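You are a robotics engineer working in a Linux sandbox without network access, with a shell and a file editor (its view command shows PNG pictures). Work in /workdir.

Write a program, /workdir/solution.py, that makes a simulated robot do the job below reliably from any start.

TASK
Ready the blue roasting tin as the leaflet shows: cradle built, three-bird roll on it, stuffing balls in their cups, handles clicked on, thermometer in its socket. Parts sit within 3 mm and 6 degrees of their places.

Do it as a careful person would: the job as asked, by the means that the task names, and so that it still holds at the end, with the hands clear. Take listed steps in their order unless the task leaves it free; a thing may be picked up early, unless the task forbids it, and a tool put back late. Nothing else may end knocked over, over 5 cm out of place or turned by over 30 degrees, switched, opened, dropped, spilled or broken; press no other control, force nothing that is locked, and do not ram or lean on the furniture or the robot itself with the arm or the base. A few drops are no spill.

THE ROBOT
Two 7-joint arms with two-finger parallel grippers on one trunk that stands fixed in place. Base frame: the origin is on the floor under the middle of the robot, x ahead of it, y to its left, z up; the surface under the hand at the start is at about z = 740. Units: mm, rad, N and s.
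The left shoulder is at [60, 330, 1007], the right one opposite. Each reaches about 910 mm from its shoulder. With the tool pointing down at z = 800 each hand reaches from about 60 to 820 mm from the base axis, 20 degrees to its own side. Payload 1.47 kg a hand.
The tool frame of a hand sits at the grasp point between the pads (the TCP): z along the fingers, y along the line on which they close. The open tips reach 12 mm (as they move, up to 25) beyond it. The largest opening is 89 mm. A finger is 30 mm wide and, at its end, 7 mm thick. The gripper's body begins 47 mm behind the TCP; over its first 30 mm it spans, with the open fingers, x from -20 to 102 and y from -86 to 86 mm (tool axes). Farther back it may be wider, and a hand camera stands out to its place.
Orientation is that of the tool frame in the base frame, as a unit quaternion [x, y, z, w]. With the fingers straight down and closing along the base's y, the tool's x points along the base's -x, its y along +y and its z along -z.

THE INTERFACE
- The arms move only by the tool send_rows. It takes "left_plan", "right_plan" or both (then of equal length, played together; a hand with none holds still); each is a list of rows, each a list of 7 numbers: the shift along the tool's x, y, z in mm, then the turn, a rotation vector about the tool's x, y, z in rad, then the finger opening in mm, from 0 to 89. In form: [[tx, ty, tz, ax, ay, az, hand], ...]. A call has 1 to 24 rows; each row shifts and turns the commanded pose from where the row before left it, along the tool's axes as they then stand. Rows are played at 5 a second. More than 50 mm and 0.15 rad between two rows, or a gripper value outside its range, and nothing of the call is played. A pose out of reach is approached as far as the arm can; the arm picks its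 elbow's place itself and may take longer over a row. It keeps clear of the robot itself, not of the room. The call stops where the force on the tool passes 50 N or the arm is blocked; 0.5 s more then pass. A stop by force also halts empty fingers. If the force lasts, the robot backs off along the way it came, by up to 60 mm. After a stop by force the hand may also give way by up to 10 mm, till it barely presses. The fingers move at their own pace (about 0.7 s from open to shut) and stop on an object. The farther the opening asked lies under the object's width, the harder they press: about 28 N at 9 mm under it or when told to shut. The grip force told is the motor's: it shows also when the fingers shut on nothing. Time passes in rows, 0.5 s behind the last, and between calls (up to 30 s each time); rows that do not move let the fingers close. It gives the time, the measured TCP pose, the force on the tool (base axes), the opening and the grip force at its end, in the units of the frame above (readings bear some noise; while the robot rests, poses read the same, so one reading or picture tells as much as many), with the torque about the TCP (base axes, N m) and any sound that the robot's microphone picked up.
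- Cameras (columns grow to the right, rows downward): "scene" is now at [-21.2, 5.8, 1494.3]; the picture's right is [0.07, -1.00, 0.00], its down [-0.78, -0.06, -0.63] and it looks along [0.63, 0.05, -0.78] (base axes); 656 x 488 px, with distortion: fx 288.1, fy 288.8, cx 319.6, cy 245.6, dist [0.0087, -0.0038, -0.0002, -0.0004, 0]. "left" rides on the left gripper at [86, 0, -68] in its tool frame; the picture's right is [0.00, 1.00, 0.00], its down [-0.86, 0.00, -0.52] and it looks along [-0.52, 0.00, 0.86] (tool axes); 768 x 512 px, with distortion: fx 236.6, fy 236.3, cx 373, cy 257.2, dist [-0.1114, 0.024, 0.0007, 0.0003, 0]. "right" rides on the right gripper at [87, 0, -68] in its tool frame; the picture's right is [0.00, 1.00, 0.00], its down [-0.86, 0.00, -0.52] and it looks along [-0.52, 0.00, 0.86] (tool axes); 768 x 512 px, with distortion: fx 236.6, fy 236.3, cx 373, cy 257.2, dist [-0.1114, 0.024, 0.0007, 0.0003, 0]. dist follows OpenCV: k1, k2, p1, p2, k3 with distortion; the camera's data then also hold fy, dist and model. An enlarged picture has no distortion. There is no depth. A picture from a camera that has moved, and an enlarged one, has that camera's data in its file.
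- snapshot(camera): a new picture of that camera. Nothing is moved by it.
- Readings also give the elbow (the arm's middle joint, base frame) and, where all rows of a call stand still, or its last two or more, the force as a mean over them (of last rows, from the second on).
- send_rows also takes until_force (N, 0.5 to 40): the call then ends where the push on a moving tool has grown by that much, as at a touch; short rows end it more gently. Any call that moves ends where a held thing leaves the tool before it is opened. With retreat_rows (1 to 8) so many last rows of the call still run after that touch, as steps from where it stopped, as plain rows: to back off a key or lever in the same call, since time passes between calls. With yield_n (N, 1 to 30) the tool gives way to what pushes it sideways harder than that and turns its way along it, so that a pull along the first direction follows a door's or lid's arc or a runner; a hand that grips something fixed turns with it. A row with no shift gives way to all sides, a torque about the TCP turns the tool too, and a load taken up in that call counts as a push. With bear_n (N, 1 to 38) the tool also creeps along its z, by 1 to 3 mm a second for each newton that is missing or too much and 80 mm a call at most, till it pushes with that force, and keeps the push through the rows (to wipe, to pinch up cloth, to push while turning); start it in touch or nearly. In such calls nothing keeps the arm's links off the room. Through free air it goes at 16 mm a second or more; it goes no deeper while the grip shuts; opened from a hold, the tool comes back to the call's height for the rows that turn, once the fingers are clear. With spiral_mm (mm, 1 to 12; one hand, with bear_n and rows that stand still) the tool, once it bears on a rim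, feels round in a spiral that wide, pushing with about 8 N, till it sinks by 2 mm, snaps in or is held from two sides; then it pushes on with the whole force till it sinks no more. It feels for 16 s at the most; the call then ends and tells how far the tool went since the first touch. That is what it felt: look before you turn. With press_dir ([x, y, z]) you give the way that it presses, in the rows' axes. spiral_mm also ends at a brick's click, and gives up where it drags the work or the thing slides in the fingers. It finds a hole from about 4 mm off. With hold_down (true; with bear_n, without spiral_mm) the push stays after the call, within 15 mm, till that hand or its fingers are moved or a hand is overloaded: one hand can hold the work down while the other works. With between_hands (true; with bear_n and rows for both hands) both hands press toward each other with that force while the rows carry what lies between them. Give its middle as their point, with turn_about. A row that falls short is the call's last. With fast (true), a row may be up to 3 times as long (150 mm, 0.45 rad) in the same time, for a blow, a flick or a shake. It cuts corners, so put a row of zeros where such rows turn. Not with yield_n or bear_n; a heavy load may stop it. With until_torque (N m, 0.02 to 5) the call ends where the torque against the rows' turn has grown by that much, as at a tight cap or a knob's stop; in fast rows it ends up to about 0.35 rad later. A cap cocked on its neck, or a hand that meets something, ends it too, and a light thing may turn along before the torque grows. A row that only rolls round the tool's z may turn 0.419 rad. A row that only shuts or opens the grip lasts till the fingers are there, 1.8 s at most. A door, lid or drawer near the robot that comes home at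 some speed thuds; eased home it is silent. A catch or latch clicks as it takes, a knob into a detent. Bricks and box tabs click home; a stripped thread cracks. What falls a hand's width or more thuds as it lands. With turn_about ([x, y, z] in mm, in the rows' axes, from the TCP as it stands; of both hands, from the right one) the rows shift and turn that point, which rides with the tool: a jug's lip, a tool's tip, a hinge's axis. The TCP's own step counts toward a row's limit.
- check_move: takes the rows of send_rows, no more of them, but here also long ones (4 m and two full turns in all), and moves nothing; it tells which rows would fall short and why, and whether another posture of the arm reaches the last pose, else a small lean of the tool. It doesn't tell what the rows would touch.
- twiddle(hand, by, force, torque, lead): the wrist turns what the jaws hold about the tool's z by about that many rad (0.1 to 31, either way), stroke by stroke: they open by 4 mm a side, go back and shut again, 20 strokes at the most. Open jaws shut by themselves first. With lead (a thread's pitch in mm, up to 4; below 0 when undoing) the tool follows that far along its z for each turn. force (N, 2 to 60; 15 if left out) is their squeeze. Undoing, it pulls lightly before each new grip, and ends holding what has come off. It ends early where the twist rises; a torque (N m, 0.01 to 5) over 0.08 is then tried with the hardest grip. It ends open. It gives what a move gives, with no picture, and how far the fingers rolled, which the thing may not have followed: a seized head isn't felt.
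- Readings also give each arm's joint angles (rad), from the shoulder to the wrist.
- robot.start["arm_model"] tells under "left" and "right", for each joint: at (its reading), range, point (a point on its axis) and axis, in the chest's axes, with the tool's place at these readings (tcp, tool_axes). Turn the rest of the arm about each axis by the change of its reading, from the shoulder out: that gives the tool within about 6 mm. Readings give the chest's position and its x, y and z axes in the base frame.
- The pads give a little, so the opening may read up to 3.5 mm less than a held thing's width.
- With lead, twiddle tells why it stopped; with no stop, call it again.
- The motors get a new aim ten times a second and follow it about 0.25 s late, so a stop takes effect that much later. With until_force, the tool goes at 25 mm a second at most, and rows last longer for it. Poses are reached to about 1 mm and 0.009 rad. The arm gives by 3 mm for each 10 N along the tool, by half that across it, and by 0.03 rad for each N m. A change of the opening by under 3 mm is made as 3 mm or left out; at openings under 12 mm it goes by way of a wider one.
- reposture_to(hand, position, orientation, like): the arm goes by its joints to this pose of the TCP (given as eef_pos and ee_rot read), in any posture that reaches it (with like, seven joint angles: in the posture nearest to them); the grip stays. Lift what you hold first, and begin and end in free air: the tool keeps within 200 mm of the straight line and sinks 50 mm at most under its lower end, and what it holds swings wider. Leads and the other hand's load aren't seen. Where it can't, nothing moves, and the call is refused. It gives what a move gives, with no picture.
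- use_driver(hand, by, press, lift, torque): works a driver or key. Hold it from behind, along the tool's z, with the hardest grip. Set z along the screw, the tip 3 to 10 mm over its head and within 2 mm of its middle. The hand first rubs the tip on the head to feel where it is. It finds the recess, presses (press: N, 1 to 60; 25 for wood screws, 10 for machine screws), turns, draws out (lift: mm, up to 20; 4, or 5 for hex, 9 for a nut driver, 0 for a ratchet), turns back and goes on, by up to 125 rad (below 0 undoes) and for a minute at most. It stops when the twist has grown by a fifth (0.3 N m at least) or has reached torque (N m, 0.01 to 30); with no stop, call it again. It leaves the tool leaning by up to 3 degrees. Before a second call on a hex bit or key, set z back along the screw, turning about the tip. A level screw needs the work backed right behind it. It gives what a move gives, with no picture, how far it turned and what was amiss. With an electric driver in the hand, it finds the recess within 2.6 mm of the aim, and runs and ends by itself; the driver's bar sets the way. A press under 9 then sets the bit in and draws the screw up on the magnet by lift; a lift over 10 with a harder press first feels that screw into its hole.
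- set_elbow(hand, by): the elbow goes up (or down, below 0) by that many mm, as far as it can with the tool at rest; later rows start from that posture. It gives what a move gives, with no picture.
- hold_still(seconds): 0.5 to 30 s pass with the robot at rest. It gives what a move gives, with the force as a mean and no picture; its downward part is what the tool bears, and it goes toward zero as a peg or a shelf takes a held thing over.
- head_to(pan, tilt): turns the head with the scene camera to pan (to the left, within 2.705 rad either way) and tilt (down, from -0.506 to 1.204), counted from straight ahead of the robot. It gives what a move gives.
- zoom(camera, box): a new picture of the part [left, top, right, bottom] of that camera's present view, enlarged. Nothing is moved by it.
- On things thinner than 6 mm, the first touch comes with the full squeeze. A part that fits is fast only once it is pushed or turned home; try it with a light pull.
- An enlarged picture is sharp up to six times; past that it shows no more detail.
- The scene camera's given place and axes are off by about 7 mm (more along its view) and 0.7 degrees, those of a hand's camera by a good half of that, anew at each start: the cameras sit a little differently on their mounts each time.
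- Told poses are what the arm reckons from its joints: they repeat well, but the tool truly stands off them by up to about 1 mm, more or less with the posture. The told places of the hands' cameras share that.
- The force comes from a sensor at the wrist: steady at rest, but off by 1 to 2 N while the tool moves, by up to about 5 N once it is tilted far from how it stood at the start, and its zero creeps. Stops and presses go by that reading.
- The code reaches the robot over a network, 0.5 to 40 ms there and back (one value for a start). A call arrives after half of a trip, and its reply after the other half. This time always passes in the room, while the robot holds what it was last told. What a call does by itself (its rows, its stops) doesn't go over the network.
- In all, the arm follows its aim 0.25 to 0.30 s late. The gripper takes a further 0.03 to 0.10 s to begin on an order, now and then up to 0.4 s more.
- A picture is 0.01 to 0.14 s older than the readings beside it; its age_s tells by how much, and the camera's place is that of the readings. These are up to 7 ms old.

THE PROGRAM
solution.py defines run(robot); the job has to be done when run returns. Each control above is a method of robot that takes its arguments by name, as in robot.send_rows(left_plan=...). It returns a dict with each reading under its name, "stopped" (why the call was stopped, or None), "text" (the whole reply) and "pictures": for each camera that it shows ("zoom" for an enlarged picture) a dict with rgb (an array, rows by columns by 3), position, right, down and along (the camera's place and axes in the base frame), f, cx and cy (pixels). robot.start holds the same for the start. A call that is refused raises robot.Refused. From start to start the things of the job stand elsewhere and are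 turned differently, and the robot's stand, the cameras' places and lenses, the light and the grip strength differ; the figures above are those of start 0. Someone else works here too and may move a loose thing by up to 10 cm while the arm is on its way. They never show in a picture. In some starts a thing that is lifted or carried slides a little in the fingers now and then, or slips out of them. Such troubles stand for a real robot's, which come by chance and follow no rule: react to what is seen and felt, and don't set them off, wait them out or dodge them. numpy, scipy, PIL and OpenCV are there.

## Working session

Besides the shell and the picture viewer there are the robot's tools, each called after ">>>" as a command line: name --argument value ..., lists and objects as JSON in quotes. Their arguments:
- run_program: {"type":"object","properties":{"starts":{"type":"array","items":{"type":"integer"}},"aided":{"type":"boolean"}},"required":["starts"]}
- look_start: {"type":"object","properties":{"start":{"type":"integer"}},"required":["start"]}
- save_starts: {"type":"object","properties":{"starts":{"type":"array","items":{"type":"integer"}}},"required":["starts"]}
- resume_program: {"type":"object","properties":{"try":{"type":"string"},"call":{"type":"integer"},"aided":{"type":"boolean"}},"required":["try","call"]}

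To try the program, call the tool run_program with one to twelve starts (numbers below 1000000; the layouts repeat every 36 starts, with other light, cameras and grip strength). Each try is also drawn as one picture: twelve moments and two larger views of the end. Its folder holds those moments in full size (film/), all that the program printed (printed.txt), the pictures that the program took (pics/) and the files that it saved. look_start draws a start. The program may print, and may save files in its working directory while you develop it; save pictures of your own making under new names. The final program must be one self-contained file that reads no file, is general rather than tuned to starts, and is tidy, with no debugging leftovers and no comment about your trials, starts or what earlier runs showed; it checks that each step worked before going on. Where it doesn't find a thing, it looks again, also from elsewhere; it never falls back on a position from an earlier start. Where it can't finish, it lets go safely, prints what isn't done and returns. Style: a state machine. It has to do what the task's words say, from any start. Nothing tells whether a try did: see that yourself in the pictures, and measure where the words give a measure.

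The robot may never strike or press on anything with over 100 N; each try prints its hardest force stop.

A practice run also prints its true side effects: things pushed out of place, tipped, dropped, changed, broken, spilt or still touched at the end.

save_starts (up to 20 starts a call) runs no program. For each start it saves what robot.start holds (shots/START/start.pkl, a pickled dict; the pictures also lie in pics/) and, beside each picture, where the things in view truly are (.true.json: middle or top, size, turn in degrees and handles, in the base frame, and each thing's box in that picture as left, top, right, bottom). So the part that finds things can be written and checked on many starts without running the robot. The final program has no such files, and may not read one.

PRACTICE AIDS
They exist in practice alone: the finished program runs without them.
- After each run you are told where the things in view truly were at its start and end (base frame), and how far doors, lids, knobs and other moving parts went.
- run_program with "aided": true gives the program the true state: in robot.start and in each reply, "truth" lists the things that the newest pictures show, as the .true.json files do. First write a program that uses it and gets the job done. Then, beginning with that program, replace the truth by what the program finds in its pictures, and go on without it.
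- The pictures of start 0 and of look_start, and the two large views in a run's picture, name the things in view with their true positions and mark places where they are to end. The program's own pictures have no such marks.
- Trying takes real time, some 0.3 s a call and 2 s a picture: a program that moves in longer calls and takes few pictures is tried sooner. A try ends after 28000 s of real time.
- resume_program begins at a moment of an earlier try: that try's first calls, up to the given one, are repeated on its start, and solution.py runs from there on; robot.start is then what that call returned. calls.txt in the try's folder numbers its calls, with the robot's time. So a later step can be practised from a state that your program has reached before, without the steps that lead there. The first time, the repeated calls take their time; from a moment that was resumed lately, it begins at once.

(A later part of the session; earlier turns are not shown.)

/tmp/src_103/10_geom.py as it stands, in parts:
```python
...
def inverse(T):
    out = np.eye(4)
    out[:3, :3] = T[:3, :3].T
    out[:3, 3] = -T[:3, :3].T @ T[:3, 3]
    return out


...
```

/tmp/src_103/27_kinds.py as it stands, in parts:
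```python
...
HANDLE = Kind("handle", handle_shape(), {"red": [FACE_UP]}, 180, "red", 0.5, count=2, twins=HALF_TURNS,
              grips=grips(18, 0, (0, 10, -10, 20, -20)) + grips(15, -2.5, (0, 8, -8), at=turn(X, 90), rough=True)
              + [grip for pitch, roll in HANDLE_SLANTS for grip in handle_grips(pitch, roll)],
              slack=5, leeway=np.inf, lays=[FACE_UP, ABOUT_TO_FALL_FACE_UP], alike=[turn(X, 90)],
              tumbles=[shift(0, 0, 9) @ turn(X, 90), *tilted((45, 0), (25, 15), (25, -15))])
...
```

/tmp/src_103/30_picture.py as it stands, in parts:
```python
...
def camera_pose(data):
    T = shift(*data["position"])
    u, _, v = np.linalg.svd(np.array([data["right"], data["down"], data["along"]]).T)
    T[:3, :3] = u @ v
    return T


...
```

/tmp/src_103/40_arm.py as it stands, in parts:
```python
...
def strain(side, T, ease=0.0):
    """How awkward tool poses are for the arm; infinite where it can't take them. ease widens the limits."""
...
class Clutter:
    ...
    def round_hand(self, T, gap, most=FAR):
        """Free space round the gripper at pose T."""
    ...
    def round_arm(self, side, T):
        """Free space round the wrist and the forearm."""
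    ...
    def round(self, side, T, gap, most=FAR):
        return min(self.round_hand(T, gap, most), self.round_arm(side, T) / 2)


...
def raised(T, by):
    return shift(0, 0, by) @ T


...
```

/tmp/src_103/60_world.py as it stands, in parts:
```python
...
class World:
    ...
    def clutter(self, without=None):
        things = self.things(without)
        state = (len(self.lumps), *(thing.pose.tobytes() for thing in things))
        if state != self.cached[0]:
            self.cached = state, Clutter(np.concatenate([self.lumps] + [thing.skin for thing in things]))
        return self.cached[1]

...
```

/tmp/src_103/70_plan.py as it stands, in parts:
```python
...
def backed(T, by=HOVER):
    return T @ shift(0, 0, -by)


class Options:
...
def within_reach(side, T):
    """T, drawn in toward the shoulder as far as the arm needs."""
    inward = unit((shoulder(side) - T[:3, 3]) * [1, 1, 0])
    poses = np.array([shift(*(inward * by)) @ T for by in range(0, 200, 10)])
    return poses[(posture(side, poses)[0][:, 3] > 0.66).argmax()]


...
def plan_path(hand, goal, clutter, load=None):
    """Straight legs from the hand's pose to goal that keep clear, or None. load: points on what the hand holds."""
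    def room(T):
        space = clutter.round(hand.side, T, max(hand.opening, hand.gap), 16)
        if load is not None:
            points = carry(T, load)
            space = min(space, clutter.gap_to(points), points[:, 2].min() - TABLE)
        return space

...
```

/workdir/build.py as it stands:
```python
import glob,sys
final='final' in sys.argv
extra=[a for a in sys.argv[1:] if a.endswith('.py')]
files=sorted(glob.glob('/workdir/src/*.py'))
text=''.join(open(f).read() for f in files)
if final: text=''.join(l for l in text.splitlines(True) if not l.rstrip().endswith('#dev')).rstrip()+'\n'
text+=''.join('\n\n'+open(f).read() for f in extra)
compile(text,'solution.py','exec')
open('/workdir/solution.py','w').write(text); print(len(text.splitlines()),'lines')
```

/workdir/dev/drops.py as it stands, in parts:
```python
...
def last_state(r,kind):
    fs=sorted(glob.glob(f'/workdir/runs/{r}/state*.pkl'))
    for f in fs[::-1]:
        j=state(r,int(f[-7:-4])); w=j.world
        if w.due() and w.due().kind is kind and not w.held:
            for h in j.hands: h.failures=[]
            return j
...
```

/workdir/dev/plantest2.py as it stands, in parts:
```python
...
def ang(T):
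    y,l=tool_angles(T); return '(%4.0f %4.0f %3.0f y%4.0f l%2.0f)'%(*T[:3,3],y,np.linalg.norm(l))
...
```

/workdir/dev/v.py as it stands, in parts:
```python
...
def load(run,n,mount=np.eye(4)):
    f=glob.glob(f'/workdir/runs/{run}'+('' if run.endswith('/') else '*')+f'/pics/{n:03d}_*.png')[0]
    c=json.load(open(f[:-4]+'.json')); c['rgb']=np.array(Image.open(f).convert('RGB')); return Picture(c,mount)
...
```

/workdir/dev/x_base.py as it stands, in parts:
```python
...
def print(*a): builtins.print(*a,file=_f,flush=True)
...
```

View /workdir/m1.png

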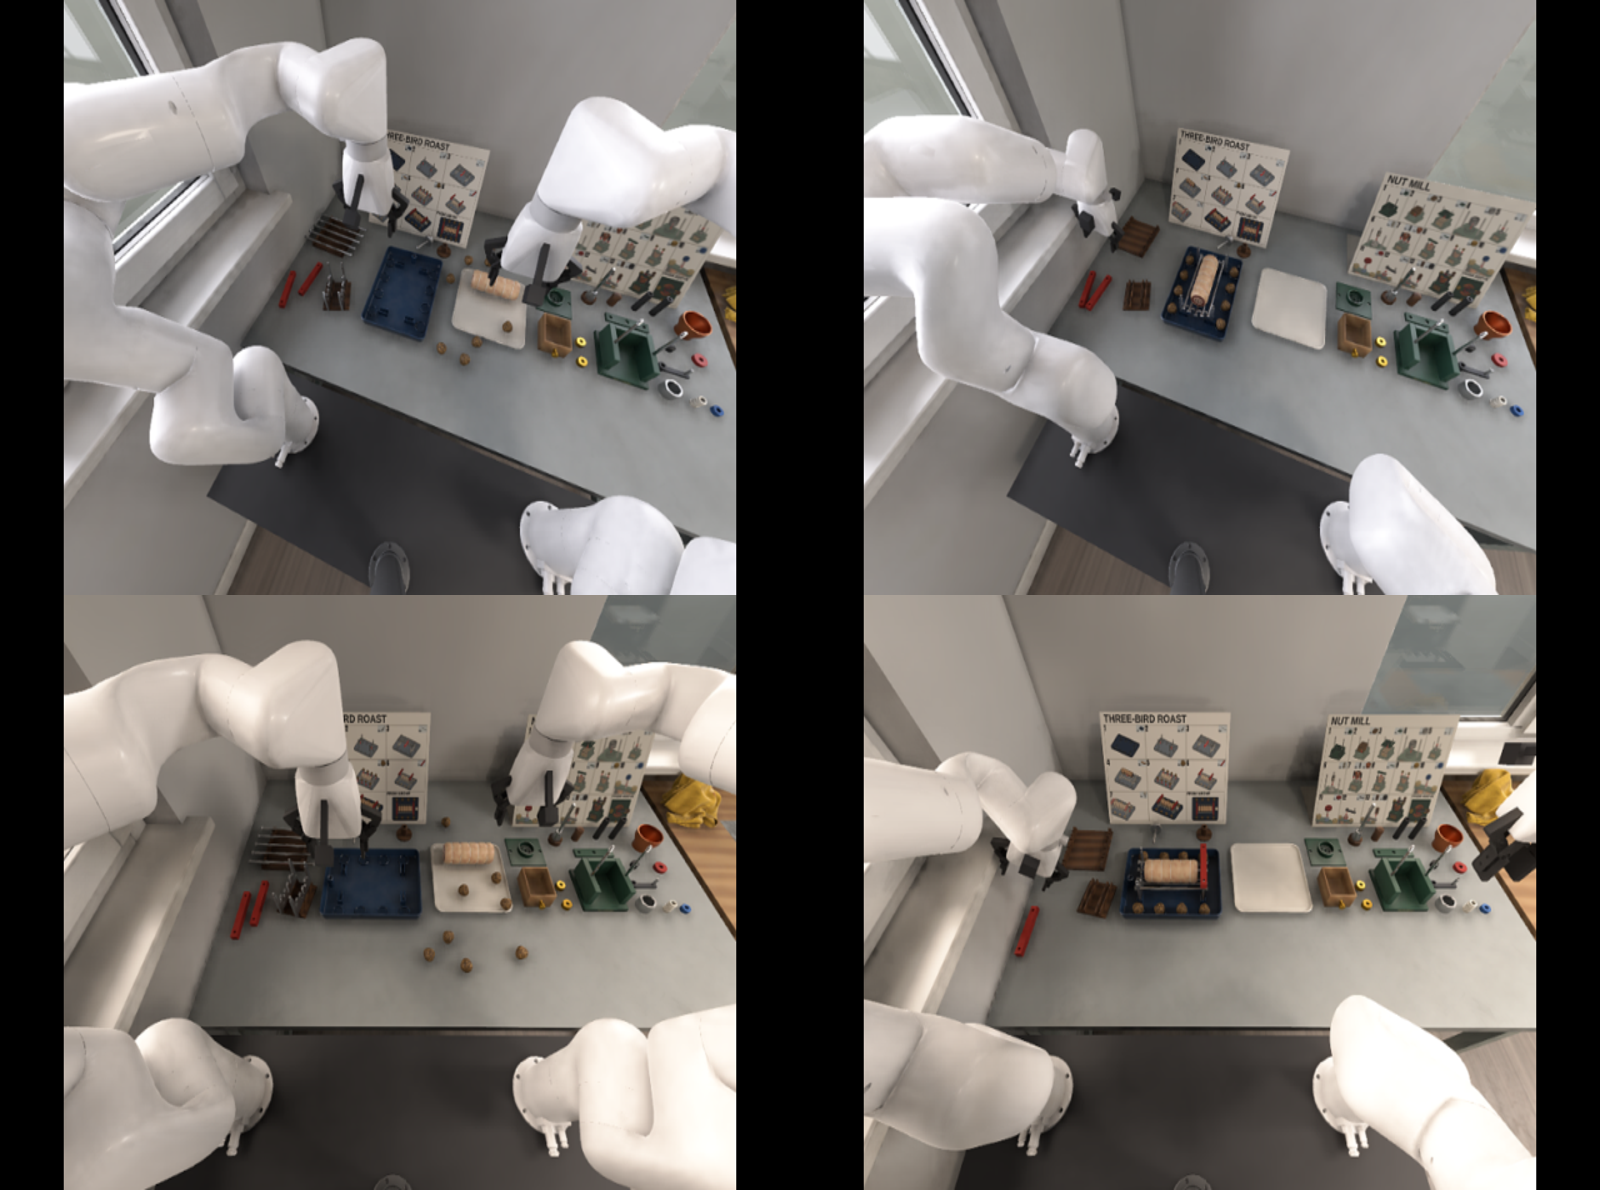

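```bash
cd /workdir && python3 - <<'EOF'
from PIL import Image, ImageDraw
import json
W,H=400,267
M=Image.new('RGB',(4*W,2*H))
for k,(s,n) in enumerate([(255,572),(255,577),(255,579),(255,581),(257,739),(257,741),(257,744),(257,746)]):
    im=Image.open(f'/workdir/runs/103_start{s}/pics/{n}_zoom.png').convert('RGB').resize((W,H)); ImageDraw.Draw(im).text((4,4),f'{s} {n}',fill='yellow'); M.paste(im,(k%4*W,k//4*H))
    d=json.load(open(f'/workdir/runs/103_start{s}/pics/{n}_zoom.json')); print(s,n,[round(x) for x in d['position']],[round(x,2) for x in d['along']],[round(x,2) for x in d['right']])
M.save('/workdir/m1.png')
EOF
grep -n "def plan_path" -A26 src/70_plan.py | grep -c "#dev"; grep -n "def travel" -A22 src/80_job.py | grep "#dev"; grep -n "def play" -A22 src/50_hand.py | grep "#dev" | cut -c1-150; sed -n 1,60p src/15_dev.py | cut -c1-200 | grep -n "def \|class "
```

```text
255 572 [608, 198, 1004] [-0.37, -0.36, -0.86] [0.69, -0.72, -0.0]
255 577 [536, 423, 900] [-0.5, 0.19, -0.84] [-0.09, -0.98, -0.17]
255 579 [541, 467, 908] [-0.5, 0.19, -0.84] [-0.09, -0.98, -0.17]
255 581 [541, 474, 871] [-0.5, 0.19, -0.84] [-0.08, -0.98, -0.17]
257 739 [627, -30, 995] [-0.52, 0.01, -0.86] [-0.01, -1.0, -0.0]
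257 741 [626, -75, 995] [-0.52, 0.01, -0.86] [-0.01, -1.0, -0.0]
257 744 [533, 346, 857] [-0.51, 0.51, -0.69] [-0.01, -0.81, -0.59]
257 746 [532, 383, 883] [-0.51, 0.51, -0.69] [-0.01, -0.81, -0.59]
0
91-            log("play", len(rows), options)  #dev
92-            self.aim = path[-1]  #dev
3:def log(*a):  #dev
6:def log_reply(h, r):  #dev
11:def pv(T):  #dev
14:def _plain(o, memo, robot):  #dev
26:def _revive(p, memo, robot):  #dev
42:def checkpoint(job, state):  #dev
```

View /workdir/m1.png

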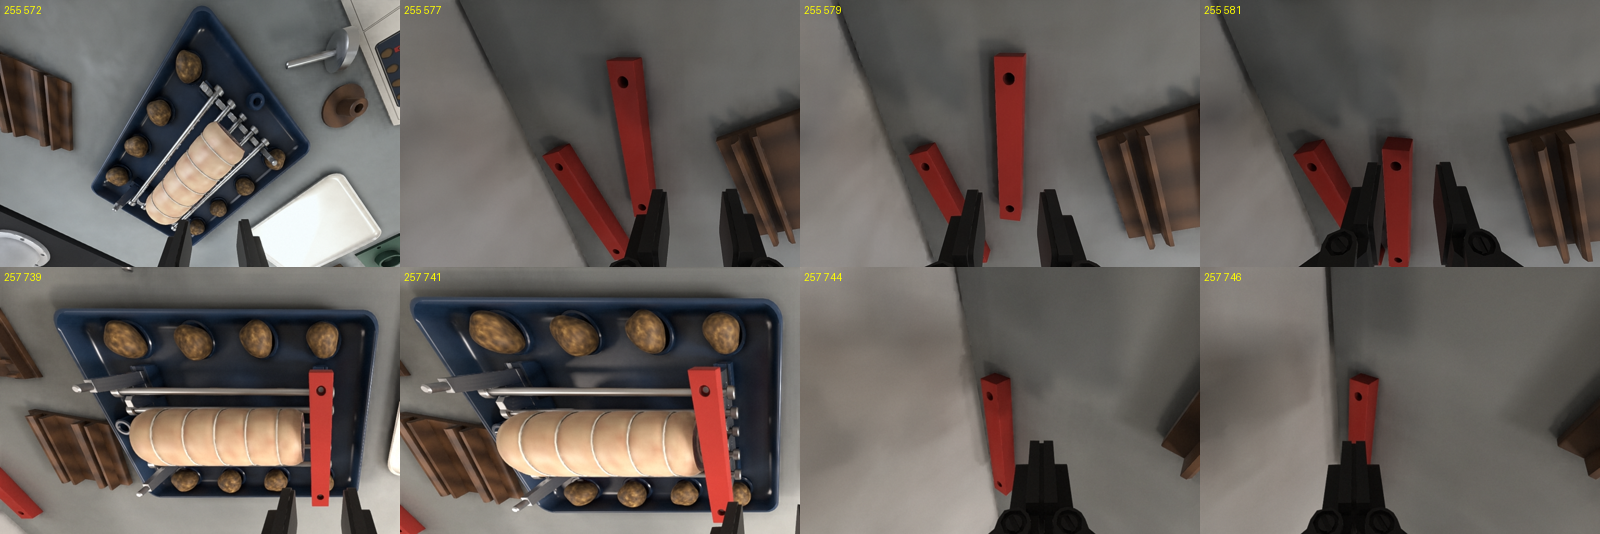

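```bash
cd /workdir && python3 build.py >/dev/null; ls -d runs/{07[35],098,100}_start{147,183,219,149,185,221,111,113} 2>/dev/null | tr '\n' ' '; cat > dev/t255.py <<'EOF'
import sys; sys.path.insert(0,'/workdir/dev')
from drops import *
import json
for r,s,n,back,op in (('100_start219',255,581,38,28),('098_start185',257,746,0,0)):
    j=last_state(r,HANDLE); w=j.world; h=[x for x in j.hands if x.name=='left'][0]
    d=json.load(open(f'/workdir/runs/103_start{s}/pics/{n}_zoom.json'))
    T=backed(camera_pose(d)@inverse(h.camera_on_tool),back); w.loose=[t for t in w.loose if t.kind is not HANDLE]; cl=w.clutter()
    print(s,'room',pv(w.room.pose)[:22],ang(T))
    for name,P in (('hover',T),('up40',within_reach(1,raised(T,40))),('up80',within_reach(1,raised(T,80))),('back40',backed(T,40))):
        res=[]
        for o in (op,89):
            h.aim=P; h.opening=h.gap=o; res+=['%.1f'%cl.round_hand(P,o),plan_path(h,h.gate,cl) is not None]
        print('  ',name,'z %.0f'%P[2,3],res,'arm %.0f'%cl.round_arm(1,P),'strain %.1f'%strain(1,P))
EOF
timeout 300 python3 dev/t255.py
```

```text
runs/075_start147 runs/075_start149 runs/098_start185 runs/100_start219 255 room (181.4 613.8 740.0 yaw ( 456  486 842 y  -5 l10)
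   hover z 842 ['25.1', True, '25.0', True] arm 46 strain 0.1
   up40 z 882 ['6.6', True, '-3.0', True] arm 64 strain 0.1
   up80 z 922 ['2.4', True, '-3.1', True] arm 92 strain 0.1
   back40 z 881 ['13.5', True, '-3.0', True] arm 70 strain 0.1
257 room (181.7 513.5 740.0 yaw ( 446  423 829 y  -0 l36)
   hover z 829 ['30.0', True, '17.2', True] arm 79 strain 0.3
   up40 z 869 ['22.8', True, '-4.4', False] arm 84 strain 0.3
   up80 z 909 ['3.6', True, '-4.4', False] arm 96 strain 0.3
   back40 z 861 ['30.0', True, '12.5', True] arm 105 strain 0.3
```

```bash
cd /workdir && cat dev/ed.py && grep -n "def plan_path" -A75 src/70_plan*.py && grep -n "def viewpoint" -A50 src/70_plan*.py
```

```text
def sub(f,a,b,n=1):
    f='/workdir/src/'+f if not f.startswith('/') else f
    import glob
    f=glob.glob(f+'*')[0]
    s=open(f).read(); assert s.count(a)>=1,(f,a)
    assert n!=1 or s.count(a)==1,('ambiguous',f,a)
    open(f,'w').write(s.replace(a,b))
def block(f,start,end,new):
    import glob
    f=glob.glob('/workdir/src/'+f+'*')[0]
    s=open(f).read(); assert s.count(start)==1,(f,start,s.count(start)); i=s.index(start); j=s.index(end,i+len(start)) if end else len(s)
    open(f,'w').write(s[:i]+new+s[j:])
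282:def plan_path(hand, goal, clutter, load=None):
283-    """Straight legs from the hand's pose to goal that keep clear, or None. load: points on what the hand holds."""
284-    def room(T):
285-        space = clutter.round(hand.side, T, max(hand.opening, hand.gap), 16)
286-        if load is not None:
287-            points = carry(T, load)
288-            space = min(space, clutter.gap_to(points), points[:, 2].min() - TABLE)
289-        return space
290-
291-    def passable(path):
292-        if np.abs(np.diff(posture(hand.side, path)[0], axis=0)).max() > 0.6:
293-            return False
294-        if np.isinf(strain(hand.side, path[2:], 0.15)).any():
295-            return False
296-        needs = np.min([0.7 * space - 1 + 0.08 * np.linalg.norm(path[:, :3, 3] - T[:3, 3], axis=1)
297-                        for T, space in ends], 0)
298-        return all(room(path[k]) >= min(needs[k], 14) for k in np.random.default_rng(0).permutation(len(path)))
299-
300-    ends = [(T, room(T)) for T in (hand.aim, goal)]
301-    for stops in detours(hand.side, hand.aim, goal):
302-        legs = [sweep(hand.side, A, B) for A, B in zip(stops, stops[1:]) if A is not B]
303-        if passable(np.concatenate(legs)):
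304-            return legs
305-    return None
306-
307-
308-def stretches(legs, angle):
309-    """The legs, cut up into groups in which the tool turns by about angle at most: the elbow drifts as it turns."""
310-    groups = [[]]
311-    for leg in legs:
312-        first, *others = np.array_split(leg, int(sum(apart(A, B)[1] for A, B in zip(leg, leg[1:])) / angle) + 1)
313-        groups[-1].append(first)
314-        groups += [[piece] for piece in others]
315-    return groups
316-
317-
318-def viewpoint(hand, clutter, point, distance, twist_by=0.0):
319-    """A pose from which the hand's camera sees the point, the camera's side turned by twist_by from outward."""
320-    outward = unit((point - shoulder(hand.side))[:2])
321-    yaw = np.degrees(np.arctan2(outward[1], outward[0])) + twist_by
322-    for farther, lean, slant in itertools.product((0, 40, 90), (0, 15, 30), (26, 13, 0)):
323-        T = tool_pose((0, 0, 0), yaw, outward * lean)
324-        ray = carry(T @ turn(Y, -slant), Z)
325-        T = shift(*(point - (distance + farther) * ray - carry(T, hand.camera_on_tool[:3, 3]))) @ T
326-        if strain(hand.side, T) < 3 and clutter.round(hand.side, T, hand.opening) > 18:
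327-            return T
328-    return None
329-
330-
318:def viewpoint(hand, clutter, point, distance, twist_by=0.0):
319-    """A pose from which the hand's camera sees the point, the camera's side turned by twist_by from outward."""
320-    outward = unit((point - shoulder(hand.side))[:2])
321-    yaw = np.degrees(np.arctan2(outward[1], outward[0])) + twist_by
322-    for farther, lean, slant in itertools.product((0, 40, 90), (0, 15, 30), (26, 13, 0)):
323-        T = tool_pose((0, 0, 0), yaw, outward * lean)
324-        ray = carry(T @ turn(Y, -slant), Z)
325-        T = shift(*(point - (distance + farther) * ray - carry(T, hand.camera_on_tool[:3, 3]))) @ T
326-        if strain(hand.side, T) < 3 and clutter.round(hand.side, T, hand.opening) > 18:
327-            return T
328-    return None
329-
330-
```

```bash
cd /workdir && grep -n "def recover" -A60 src/80_job*.py && grep -n "def travel" -A50 src/80_job*.py && grep -n "def look_round" -A40 src/80_job*.py && cat dev/t255.py
```

```text
577:    def recover(self):
578-        world, hand, slipping = self.world, self.hand, self.hand.slipped
579-        self.setbacks += 1
580-        print(f"Setback: {self.trouble}.")
581-        if self.move:
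582-            self.move.hand.failures += [self.move.put] if world.held else [self.move.pick]
583-        if not hand.parked and hand.aim[2, 3] < TABLE + 150:
584-            hand.feel(within_reach(hand.side, raised(hand.aim, 40)), 25, 15)
585-        dropped = world.held and not self.gripping()
586-        if dropped:
587-            print("LOST", world.held.kind.name, hand.pose[:3, 3].round(), _CALLS[0]); log("LOST", world.held.kind.name)  #dev
588-            world.held, self.leads = None, [hand.pose[:3, 3]]
589-        if self.setbacks > PATIENCE:
590-            return State.FINISH
591-        if not self.calibrated:
592-            return State.START
593-        if dropped:
594-            return State.INSPECT
595-        if world.held and slipping:
596-            return State.CARRY
597-        return State.CHOOSE if self.leads and not world.held else State.SURVEY
598-
599-    def finish(self):
600-        world, hand = self.world, self.hand
601-        if world.held:
602-            with suppress(Exception):
603-                goal = self.goal_aside()
604-                self.travel(tool_pose((*free_spots(world)[0], 900), 0) if goal is None
605-                            else raised(goal @ inverse(world.held.pose), 30))
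606-            with suppress(Exception):
607-                if not hand.parked:
608-                    hand.feel(raised(hand.aim, TABLE - carry(hand.aim, world.held.skin)[:, 2].min()), 15, 4)
609-                    hand.open_to(self.move.opening)
610-                    hand.go(backed(hand.aim))
611-                    world.held = None
612-        with suppress(Exception):
613-            self.park()
614-        undone = Counter(place.kind.name for place in world.places if not place.part)
615-        if undone:
616-            parts = ", ".join(f"{count} x {name}" for name, count in undone.items())
617-            print(f"Stopped because {self.trouble}. Not in place: {parts}.")
618-        return State.DONE
619-
620-
621-def run(robot):
622-    Job(robot).run()
94:    def travel(self, goal):
95-        """Takes the working hand to goal on a clear path."""
96-        hand, held, clutter = self.hand, self.world.held, self.world.clutter()
97-        if hand.parked:
98-            hand.parked = False
99-            self.swing(hand.gate)
100-        if goal is hand.aim:
101-            return
102-        legs = plan_path(hand, goal, clutter, carry(held.pose, held.kind.shape.skin[::2]) if held else None)
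103-        if legs is None:
104-            raise Setback("there is no clear way for the arm")
105-        for stretch in stretches(legs, 50 if clutter.round_arm(hand.side, goal) > 45 else 25):
106-            hand.raise_elbow(min(clutter.round_arm(hand.side, T) for leg in stretch for T in leg))
107-            if not hand.follow(stretch, 160 if held else 220):
108-                raise Setback("the arm was stopped on its way")
109-        hand.raise_elbow(clutter.round_arm(hand.side, goal))
110-
111-    def overview(self):
112-        self.park()
113-        pose, pictures = camera_pose(self.scene.lens), []
114-        for xs, ys in itertools.product(((150, 530), (530, 930)), ((-520, -140), (-140, 240), (240, 640))):
115-            pictures.append(self.scene.picture(pose, list(itertools.product(xs, ys, (TABLE, TABLE + 40)))))
116-        return Overview(from_above(pictures, (120, -560), (1000, 700)))
117-
118-    def beside(self, hover, step):
119-        """A free pose about step (tool axes) from hover, on either side; hover itself if there is none."""
120-        hand, clutter = self.hand, self.world.clutter()
121-        poses = (raised(hover, up) @ shift(*np.multiply(step, share)) for up in (0, 20) for share in (1, -1, 0.6, -0.6))
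122-        return next((T for T in poses if strain(hand.side, T) < 9 and clutter.round(hand.side, T, hand.opening) > 12),
123-                    hover)
124-
125-    def look(self, points, *poses):
126-        pictures = []
127-        for T in poses:
128-            self.travel(T)
129-            pictures.append(self.hand.picture(points))
130-        return pictures
131-
132-    def find_tin_in(self, picture, span):
133-        T = self.world.fit([picture], self.world.tin, span)
134-        if T is None:
135-            raise Setback("the tin isn't where it was")
136-        return T
137-
138-    def sight_tin(self, pictures):
139-        """Blends these pictures into what is known of the tin's pose (if it has moved, they alone count).
140-
141-        The cameras' poses are then shifted to match, so that the pictures measure against the tin."""
142-        world = self.world
143-        T = world.fit(pictures, world.tin, [6, 6, 1, 0.2, 0.2, 2])
144-        if T is None or support(pictures, TIN.shape, T) < 0.45:
215:    def look_round(self, point, distance, frame):
216-        """Pictures of the points in frame, from several sides of point; none if it is out of both hands' reach."""
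217-        def effort(hand):
218-            return np.linalg.norm(point - shoulder(hand.side)) - 150 * (hand is self.hand)
219-
220-        for hand in sorted(self.hands, key=effort):
221-            twists = np.array([65, 0, -65]) + (0, 0, 25, -25)[self.setbacks % 4]
222-            poses = [viewpoint(hand, self.world.clutter(), point, distance, twist_by) for twist_by in twists]
223-            poses = [T for T in poses if T is not None]
224-            if len(poses) > 1:
225-                self.use(hand)
226-                hand.opening = 89.0
227-                return self.look(frame, *poses)
228-        return []
229-
230-    @property
231-    def certainty(self):
232-        """The proof at which a part that was missing counts as found."""
233-        return 0.52 - 0.02 * self.setbacks
234-
235-    def search(self):
236-        """Looks at the table round the next lead, for all that is missing or has shifted."""
237-        world, point = self.world, np.r_[self.leads.pop(0)[:2], TABLE]
238-        pictures = self.look_round(point, 290, point + list(itertools.product((-170, 170), (-170, 170), [0])))
239-        if pictures:
240-            log("searching", point, [p.number for p in pictures]); _SEARCHES.append((_plain(self, {}, self.robot), point, [(p.number, p.pose, p.tool, p.fingers) for p in pictures])); pickle.dump(_SEARCHES, open("searches.pkl", "wb"))  #dev
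241-            world.take_stock(pictures)
242-            for kind in PARTS:
243-                self.suspects += world.find_strays(pictures, kind, point, 190, self.certainty + 0.08)
244-        return State.CHOOSE
245-
246-    def confirm(self):
247-        """Takes a close look at what may be a missing part."""
248-        thing = self.suspects.pop(0)
249-        point = thing.pose[:3, 3]
250-        pictures = self.look_round(point, 230, round_about(thing, 35)) if self.world.missing(thing.kind) else []
251-        if pictures:
252-            log("searching", point, [p.number for p in pictures], "close", thing.kind.name); _SEARCHES.append((_plain(self, {}, self.robot), point, [(p.number, p.pose, p.tool, p.fingers) for p in pictures])); pickle.dump(_SEARCHES, open("searches.pkl", "wb"))  #dev
253-            self.world.find_strays(pictures, thing.kind, point, 35, self.certainty)
254-        return State.CHOOSE
255-
import sys; sys.path.insert(0,'/workdir/dev')
from drops import *
import json
for r,s,n,back,op in (('100_start219',255,581,38,28),('098_start185',257,746,0,0)):
    j=last_state(r,HANDLE); w=j.world; h=[x for x in j.hands if x.name=='left'][0]
    d=json.load(open(f'/workdir/runs/103_start{s}/pics/{n}_zoom.json'))
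    T=backed(camera_pose(d)@inverse(h.camera_on_tool),back); w.loose=[t for t in w.loose if t.kind is not HANDLE]; cl=w.clutter()
    print(s,'room',pv(w.room.pose)[:22],ang(T))
    for name,P in (('hover',T),('up40',within_reach(1,raised(T,40))),('up80',within_reach(1,raised(T,80))),('back40',backed(T,40))):
        res=[]
        for o in (op,89):
            h.aim=P; h.opening=h.gap=o; res+=['%.1f'%cl.round_hand(P,o),plan_path(h,h.gate,cl) is not None]
        print('  ',name,'z %.0f'%P[2,3],res,'arm %.0f'%cl.round_arm(1,P),'strain %.1f'%strain(1,P))
```

```bash
cd /workdir && cat src/50_hand*.py && sed -n 1,93p src/80_job*.py
```

```text
# ---------------------------------------------------------------- cameras and hands

class Camera:
    """Takes enlarged pictures; mount corrects the camera's told pose."""

    def __init__(self, robot, name):
        self.robot, self.name = robot, name
        self.lens = robot.start["pictures"][name]
        self.mount = np.eye(4)

    def picture(self, pose, points):
        """A picture that holds the points, with the camera at pose.

        The place told with a picture stands a little off the arm's readings, so the one derived from these is kept."""
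        size = np.array(self.lens["rgb"].shape[1::-1])
        local = carry(inverse(pose @ self.mount), points)
        plane = (local[:, :2] / np.maximum(local[:, 2:], 10)).clip(-1.6, 1.6)
        square = (plane ** 2).sum(1, keepdims=True).clip(0, 2.5)
        k1, k2 = self.lens.get("dist", (0, 0))[:2]
        pixels = self.lens["f"] * plane * (1 + k1 * square + k2 * square ** 2) + [self.lens["cx"], self.lens["cy"]]
        low, high = pixels.min(0).clip(0, size), pixels.max(0).clip(0, size)
        half = size * np.clip(((high - low) / size).max(), 1 / 6, 0.98) / 2
        middle = ((low + high) / 2).clip(half, size - half)
        box = [int(v) for v in np.r_[middle - half, middle + half]]
        data = self.robot.zoom(camera=self.name, box=box)["pictures"]["zoom"]
        picture = Picture(dict(data, position=pose[:3, 3]), self.mount)  #dev
        _CALLS[1] += 1; picture.number = _CALLS[1] - 1; _CALLS[0] += 1; log("    zoom", picture.number, box)  #dev
        return picture  #dev
        return Picture(dict(data, position=pose[:3, 3]), self.mount)


def paced(path, speed):
    """One pose a row along the path; fast moves ease in and out."""
    steps = np.array([untwist(inverse(A) @ B) for A, B in zip(path, path[1:])])
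    lengths = np.maximum(np.linalg.norm(steps[:, :3], axis=1), 5.5 * np.linalg.norm(steps[:, 3:], axis=1)) + 1e-6
    marks = np.r_[0, np.cumsum(lengths)]
    pace = np.ones(int(np.ceil(marks[-1] * 5 / speed)))
    if speed > 60 and marks[-1] > 8:
        pace = np.r_[0.25, 0.6, pace[1:], 0.6, 0.25]
    poses = []
    for mark in np.cumsum(pace) / pace.sum() * marks[-1]:
        k = min(np.searchsorted(marks, mark), len(steps)) - 1
        poses.append(path[k] @ twist(steps[k] * (mark - marks[k]) / lengths[k]))
    return poses


class Hand:
    """One arm with its gripper and camera. aim is the commanded pose, pose the measured one.

    rest is out of the head's view of the table. The arm gets there by its joints from gate, where the upper arm stands
    upright, which keeps the elbow off the wall. failures are poses at which something went wrong. tip is where the
    fingers truly stand in the told tool frame, and bias is how far off this arm reckons the tin."""

    def __init__(self, robot, name):
        self.robot, self.name = robot, name
        self.side = 1 if name == "left" else -1
        self.camera, self.tip = Camera(robot, name), np.eye(4)
        self.note(robot.start)
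        self.aim, self.opening = self.pose, min(self.gap, 89.0)
        self.parked, self.failures, self.bias = False, [], np.eye(4)
        self.camera_on_tool = inverse(self.pose) @ camera_pose(self.camera.lens)
        self.rest = tool_pose(parking_place(self.side), 0)
        self.gate = tool_pose((520, 200 * self.side, 1100), 0)

    def note(self, reply):
        def read(key):
            return np.array(reply[f"{self.name}_{key}"], float)

        told = shift(*read("eef_pos"))
        told[:3, :3] = Rotation.from_quat(read("ee_rot")).as_matrix()
        self.pose = told @ self.tip
        self.torque, self.joints = read("wrist_torque"), read("joint angles")  #dev
        self.force, self.elbow = read("ft_force"), read("elbow")
        self.gap, self.squeeze = float(read("finger_gap")), float(read("gripper_force"))
        self.stopped = reply["stopped"]
        self.slipped = "left the tool" in (self.stopped or "")
        self.snapped = any(line.startswith("heard") and "snap" in line for line in reply["text"].splitlines())
        log_reply(self, reply)  #dev

    def move_tip(self, by):
        self.tip, self.pose, self.aim = self.tip @ by, self.pose @ by, self.aim @ by
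        self.camera_on_tool = inverse(by) @ self.camera_on_tool

    def play(self, poses, **options):
        """Passes through the poses, one a row. False if the move was cut short."""
        for first in range(0, len(poses), 24):
            path = [self.aim, *poses[first:first + 24]]
            steps = [untwist(inverse(A) @ B) for A, B in zip(path, path[1:])]
            told = (untwist(self.tip @ twist(step) @ inverse(self.tip)) for step in steps)
            rows = [[*step[:3].tolist(), *np.radians(step[3:]).tolist(), float(self.opening)] for step in told]
            log("play", len(rows), options)  #dev
            self.aim = path[-1]  #dev
            self.note(self.robot.send_rows(**{self.name + "_plan": rows}, **options))
            self.aim = path[-1]
            if self.stopped:
                passed = (A @ twist(step * share) for A, step in zip(path, steps) for share in np.linspace(0, 1, 21))
                self.aim = min(passed, key=lambda T: sum(apart(T, self.pose)))
            if self.stopped or "until_force" not in options:
                self.track()
            if self.stopped:
                return False
        return True

    def track(self):
        """Rows are relative, so aim can drift from what the arm is told: this keeps it near the measured pose."""
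        error = untwist(inverse(self.aim) @ self.pose).reshape(2, 3)
        excess = (np.linalg.norm(error, axis=1, keepdims=True) - [[1.0], [0.55]]).clip(0)
        self.aim = self.aim @ twist((unit(error) * excess).ravel())

    def follow(self, legs, speed=200.0, **options):
        """Moves along the legs (lists of poses) at up to speed, in mm/s."""
        poses = [self.aim]
        for leg in legs:
            poses += paced([poses[-1], *leg], speed)
        return self.play(poses[1:] + poses[-1:] * (not options), **options)

    def go(self, T, speed=120.0, **options):
        return self.follow([[T]], speed, **options)

    def feel(self, T, speed, force):
        """Moves to T, unless it meets something first. True if it did."""
        speed = max(speed, apart(self.aim, T)[0] / 4.6)
        return not self.go(T, speed, until_force=force)

    def press(self, force):
        """Pushes straight down in short steps till something snaps or the force is reached, and eases off again.

        The arm gives outward as it pushes, so the aim is drawn in to match. True if something snapped."""
        aim, start, free, snapped = self.aim, self.pose[:3, 3], self.force, False
        outward = unit((start - shoulder(self.side))[:2])
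        for _ in range(16):
            if snapped or self.force[2] - free[2] > force:
                break
            aside = 0.3 * (self.force - free)[:2] - 0.5 * (self.pose[:3, 3] - start)[:2] - 0.75 * outward
            self.play([shift(*aside, -2.5) @ self.aim], until_force=40)
            snapped = self.snapped
        self.follow([[raised(aim, self.pose[2, 3] - start[2])]], 30, until_force=40)
        return snapped

    def settle(self, T, within=0.25):
        """Goes to T and corrects what the arm falls short by sideways."""
        self.go(T, 60)
        for _ in range(4):
            error = T[:2, 3] - self.pose[:2, 3]
            if np.linalg.norm(error) > within:
                self.go(shift(*0.8 * error) @ self.aim)

    def open_to(self, opening):
        self.opening = float(np.clip(opening, 0, 89))
        self.play([self.aim])

    def pinch(self, opening, squeeze):
        """Shuts the fingers on something soft, a little farther each time, till they hold it with that squeeze."""
        for _ in range(5):
            self.open_to(opening)
            for _ in range(4):
                gap, force = self.gap, self.squeeze
                if self.play([self.aim]) and abs(self.gap - gap) < 0.6 and abs(self.squeeze - force) < 1.6:
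                    break
            if self.squeeze > squeeze:
                break
            self.open_to(opening + 3.5)
            opening -= 1.1

    def swing_to(self, T):
        """Goes to T by the joints, into the elbow-up posture."""
        try:
            self.note(self.robot.reposture_to(hand=self.name, position=(T @ inverse(self.tip))[:3, 3].tolist(),
                                              orientation=Rotation.from_matrix(T[:3, :3]).as_quat().tolist(),
                                              like=posture(self.side, T)[0].tolist()))
        except self.robot.Refused:
            log("REFUSED", __import__("sys").exception())  #dev
            return False
        self.aim = self.pose if self.stopped else T
        return not self.stopped

    def raise_elbow(self, room):
        """Brings the elbow back up if it has drifted too far for an arm with that much room."""
        if np.linalg.norm(self.elbow - posture(self.side, self.aim)[1]) > np.clip(room - 20, 22, 70):
            log("elbow", room)  #dev
            self.swing_to(self.aim)

    def picture(self, points):
        """A picture of the points. It also tells where the tool stood, and the fingers as solids."""
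        picture = self.camera.picture(self.pose @ self.camera_on_tool, points)
        picture.tool = picture.told @ inverse(self.camera_on_tool)
        fingers = Shape(mesh=100.0)
        for (low, high), k in itertools.product(finger_boxes(self.gap), (1, -1)):
            fingers.box(low * [1, k, 1], high * [1, k, 1])
        picture.screens = picture.fingers = list(fingers.solids_at(picture.tool))
        return picture


# ---------------------------------------------------------------- the job

PATIENCE, TOLERANCE = 8, 2.1
ROUND_THE_TIN = [(0, 0), (-240, 130), (-240, -130), (0, 280), (0, -280), (170, 130), (170, -130), (-240, 360),
                 (-240, -360)]
PROBES = [(0.0, 0.0)] + [radius * turn(Z, angle)[:2, 0] for radius, step in ((1.6, 60), (3.1, 36))
                         for angle in range(0, 360, step)]


class State(Enum):
    START = auto()
    CALIBRATE = auto()
    SURVEY = auto()
    SEARCH = auto()
    CONFIRM = auto()
    CHOOSE = auto()
    AIM = auto()
    DRAG = auto()
    GRASP = auto()
    LIFT = auto()
    CARRY = auto()
    SEAT = auto()
    RELEASE = auto()
    CLICK = auto()
    CHECK = auto()
    INSPECT = auto()
    RECOVER = auto()
    FINISH = auto()
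    DONE = auto()


def round_about(thing, margin):
    """Points that frame a thing in a picture."""
    skin = thing.kind.shape.skin
    return carry(thing.pose, list(itertools.product(*zip(skin.min(0) - margin, skin.max(0) + margin))))


def squared_up(T):
    """The pose (tool frame) of a part, once the pads have pressed its sides flat against them."""
    normal = T[:3, np.abs(T[1, :3]).argmax()]
    out = twist([0, 0, 0, *np.degrees(np.cross(normal * np.sign(normal[1]), Y))]) @ T
    out[:3, 3] = T[:3, 3]
    return out


class Job:
    """The state machine. Each state is a method that returns the next state; a Setback leads to RECOVER.

    setbacks, and shifts of parts on the table, are counted since the last part went in. seen is the held part's pose as
    the hand's camera last had it. leads are spots near which a missing part may be, and suspects may be such parts."""

    def __init__(self, robot):
        self.robot = robot
        self.hands = [Hand(robot, "left"), Hand(robot, "right")]
        self.scene = Camera(robot, "scene")
        self.world = World(tuple(self.hands))
        self.move = self.seen = self.trouble = None
        self.calibrated, self.setbacks, self.shifts = False, 0, 0
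        self.inspections, self.leads, self.suspects = [], [], []

    def run(self, state=State.START):
        while state is not State.DONE:
            log("==", state.name); checkpoint(self, state)  #dev
            try:
                state = getattr(self, state.name.lower())()
            except Exception as setback:
                if not isinstance(setback, Setback): import traceback; traceback.print_exc()  #dev
                log("SETBACK", setback); print("setback in", state.name, setback)  #dev
                self.trouble, state = setback, State.FINISH if state is State.RECOVER else State.RECOVER

    # ------------------------------------------------------------ moving and looking

    @property
    def hand(self):
        return self.hands[0]

    def use(self, hand):
        """Makes this the working hand, with the other one out of the way."""
        if hand is not self.hand:
            self.park()
            self.world.move_tin(self.world.tin.pose @ inverse(self.hand.bias) @ hand.bias)
            self.hands.reverse()

    def swing(self, goal):
        if not self.hand.swing_to(goal):
            raise Setback("the arm was stopped on its way")

    def park(self):
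        if not self.hand.parked:
            self.travel(self.hand.gate)
            self.swing(self.hand.rest)
            self.hand.parked = True
```

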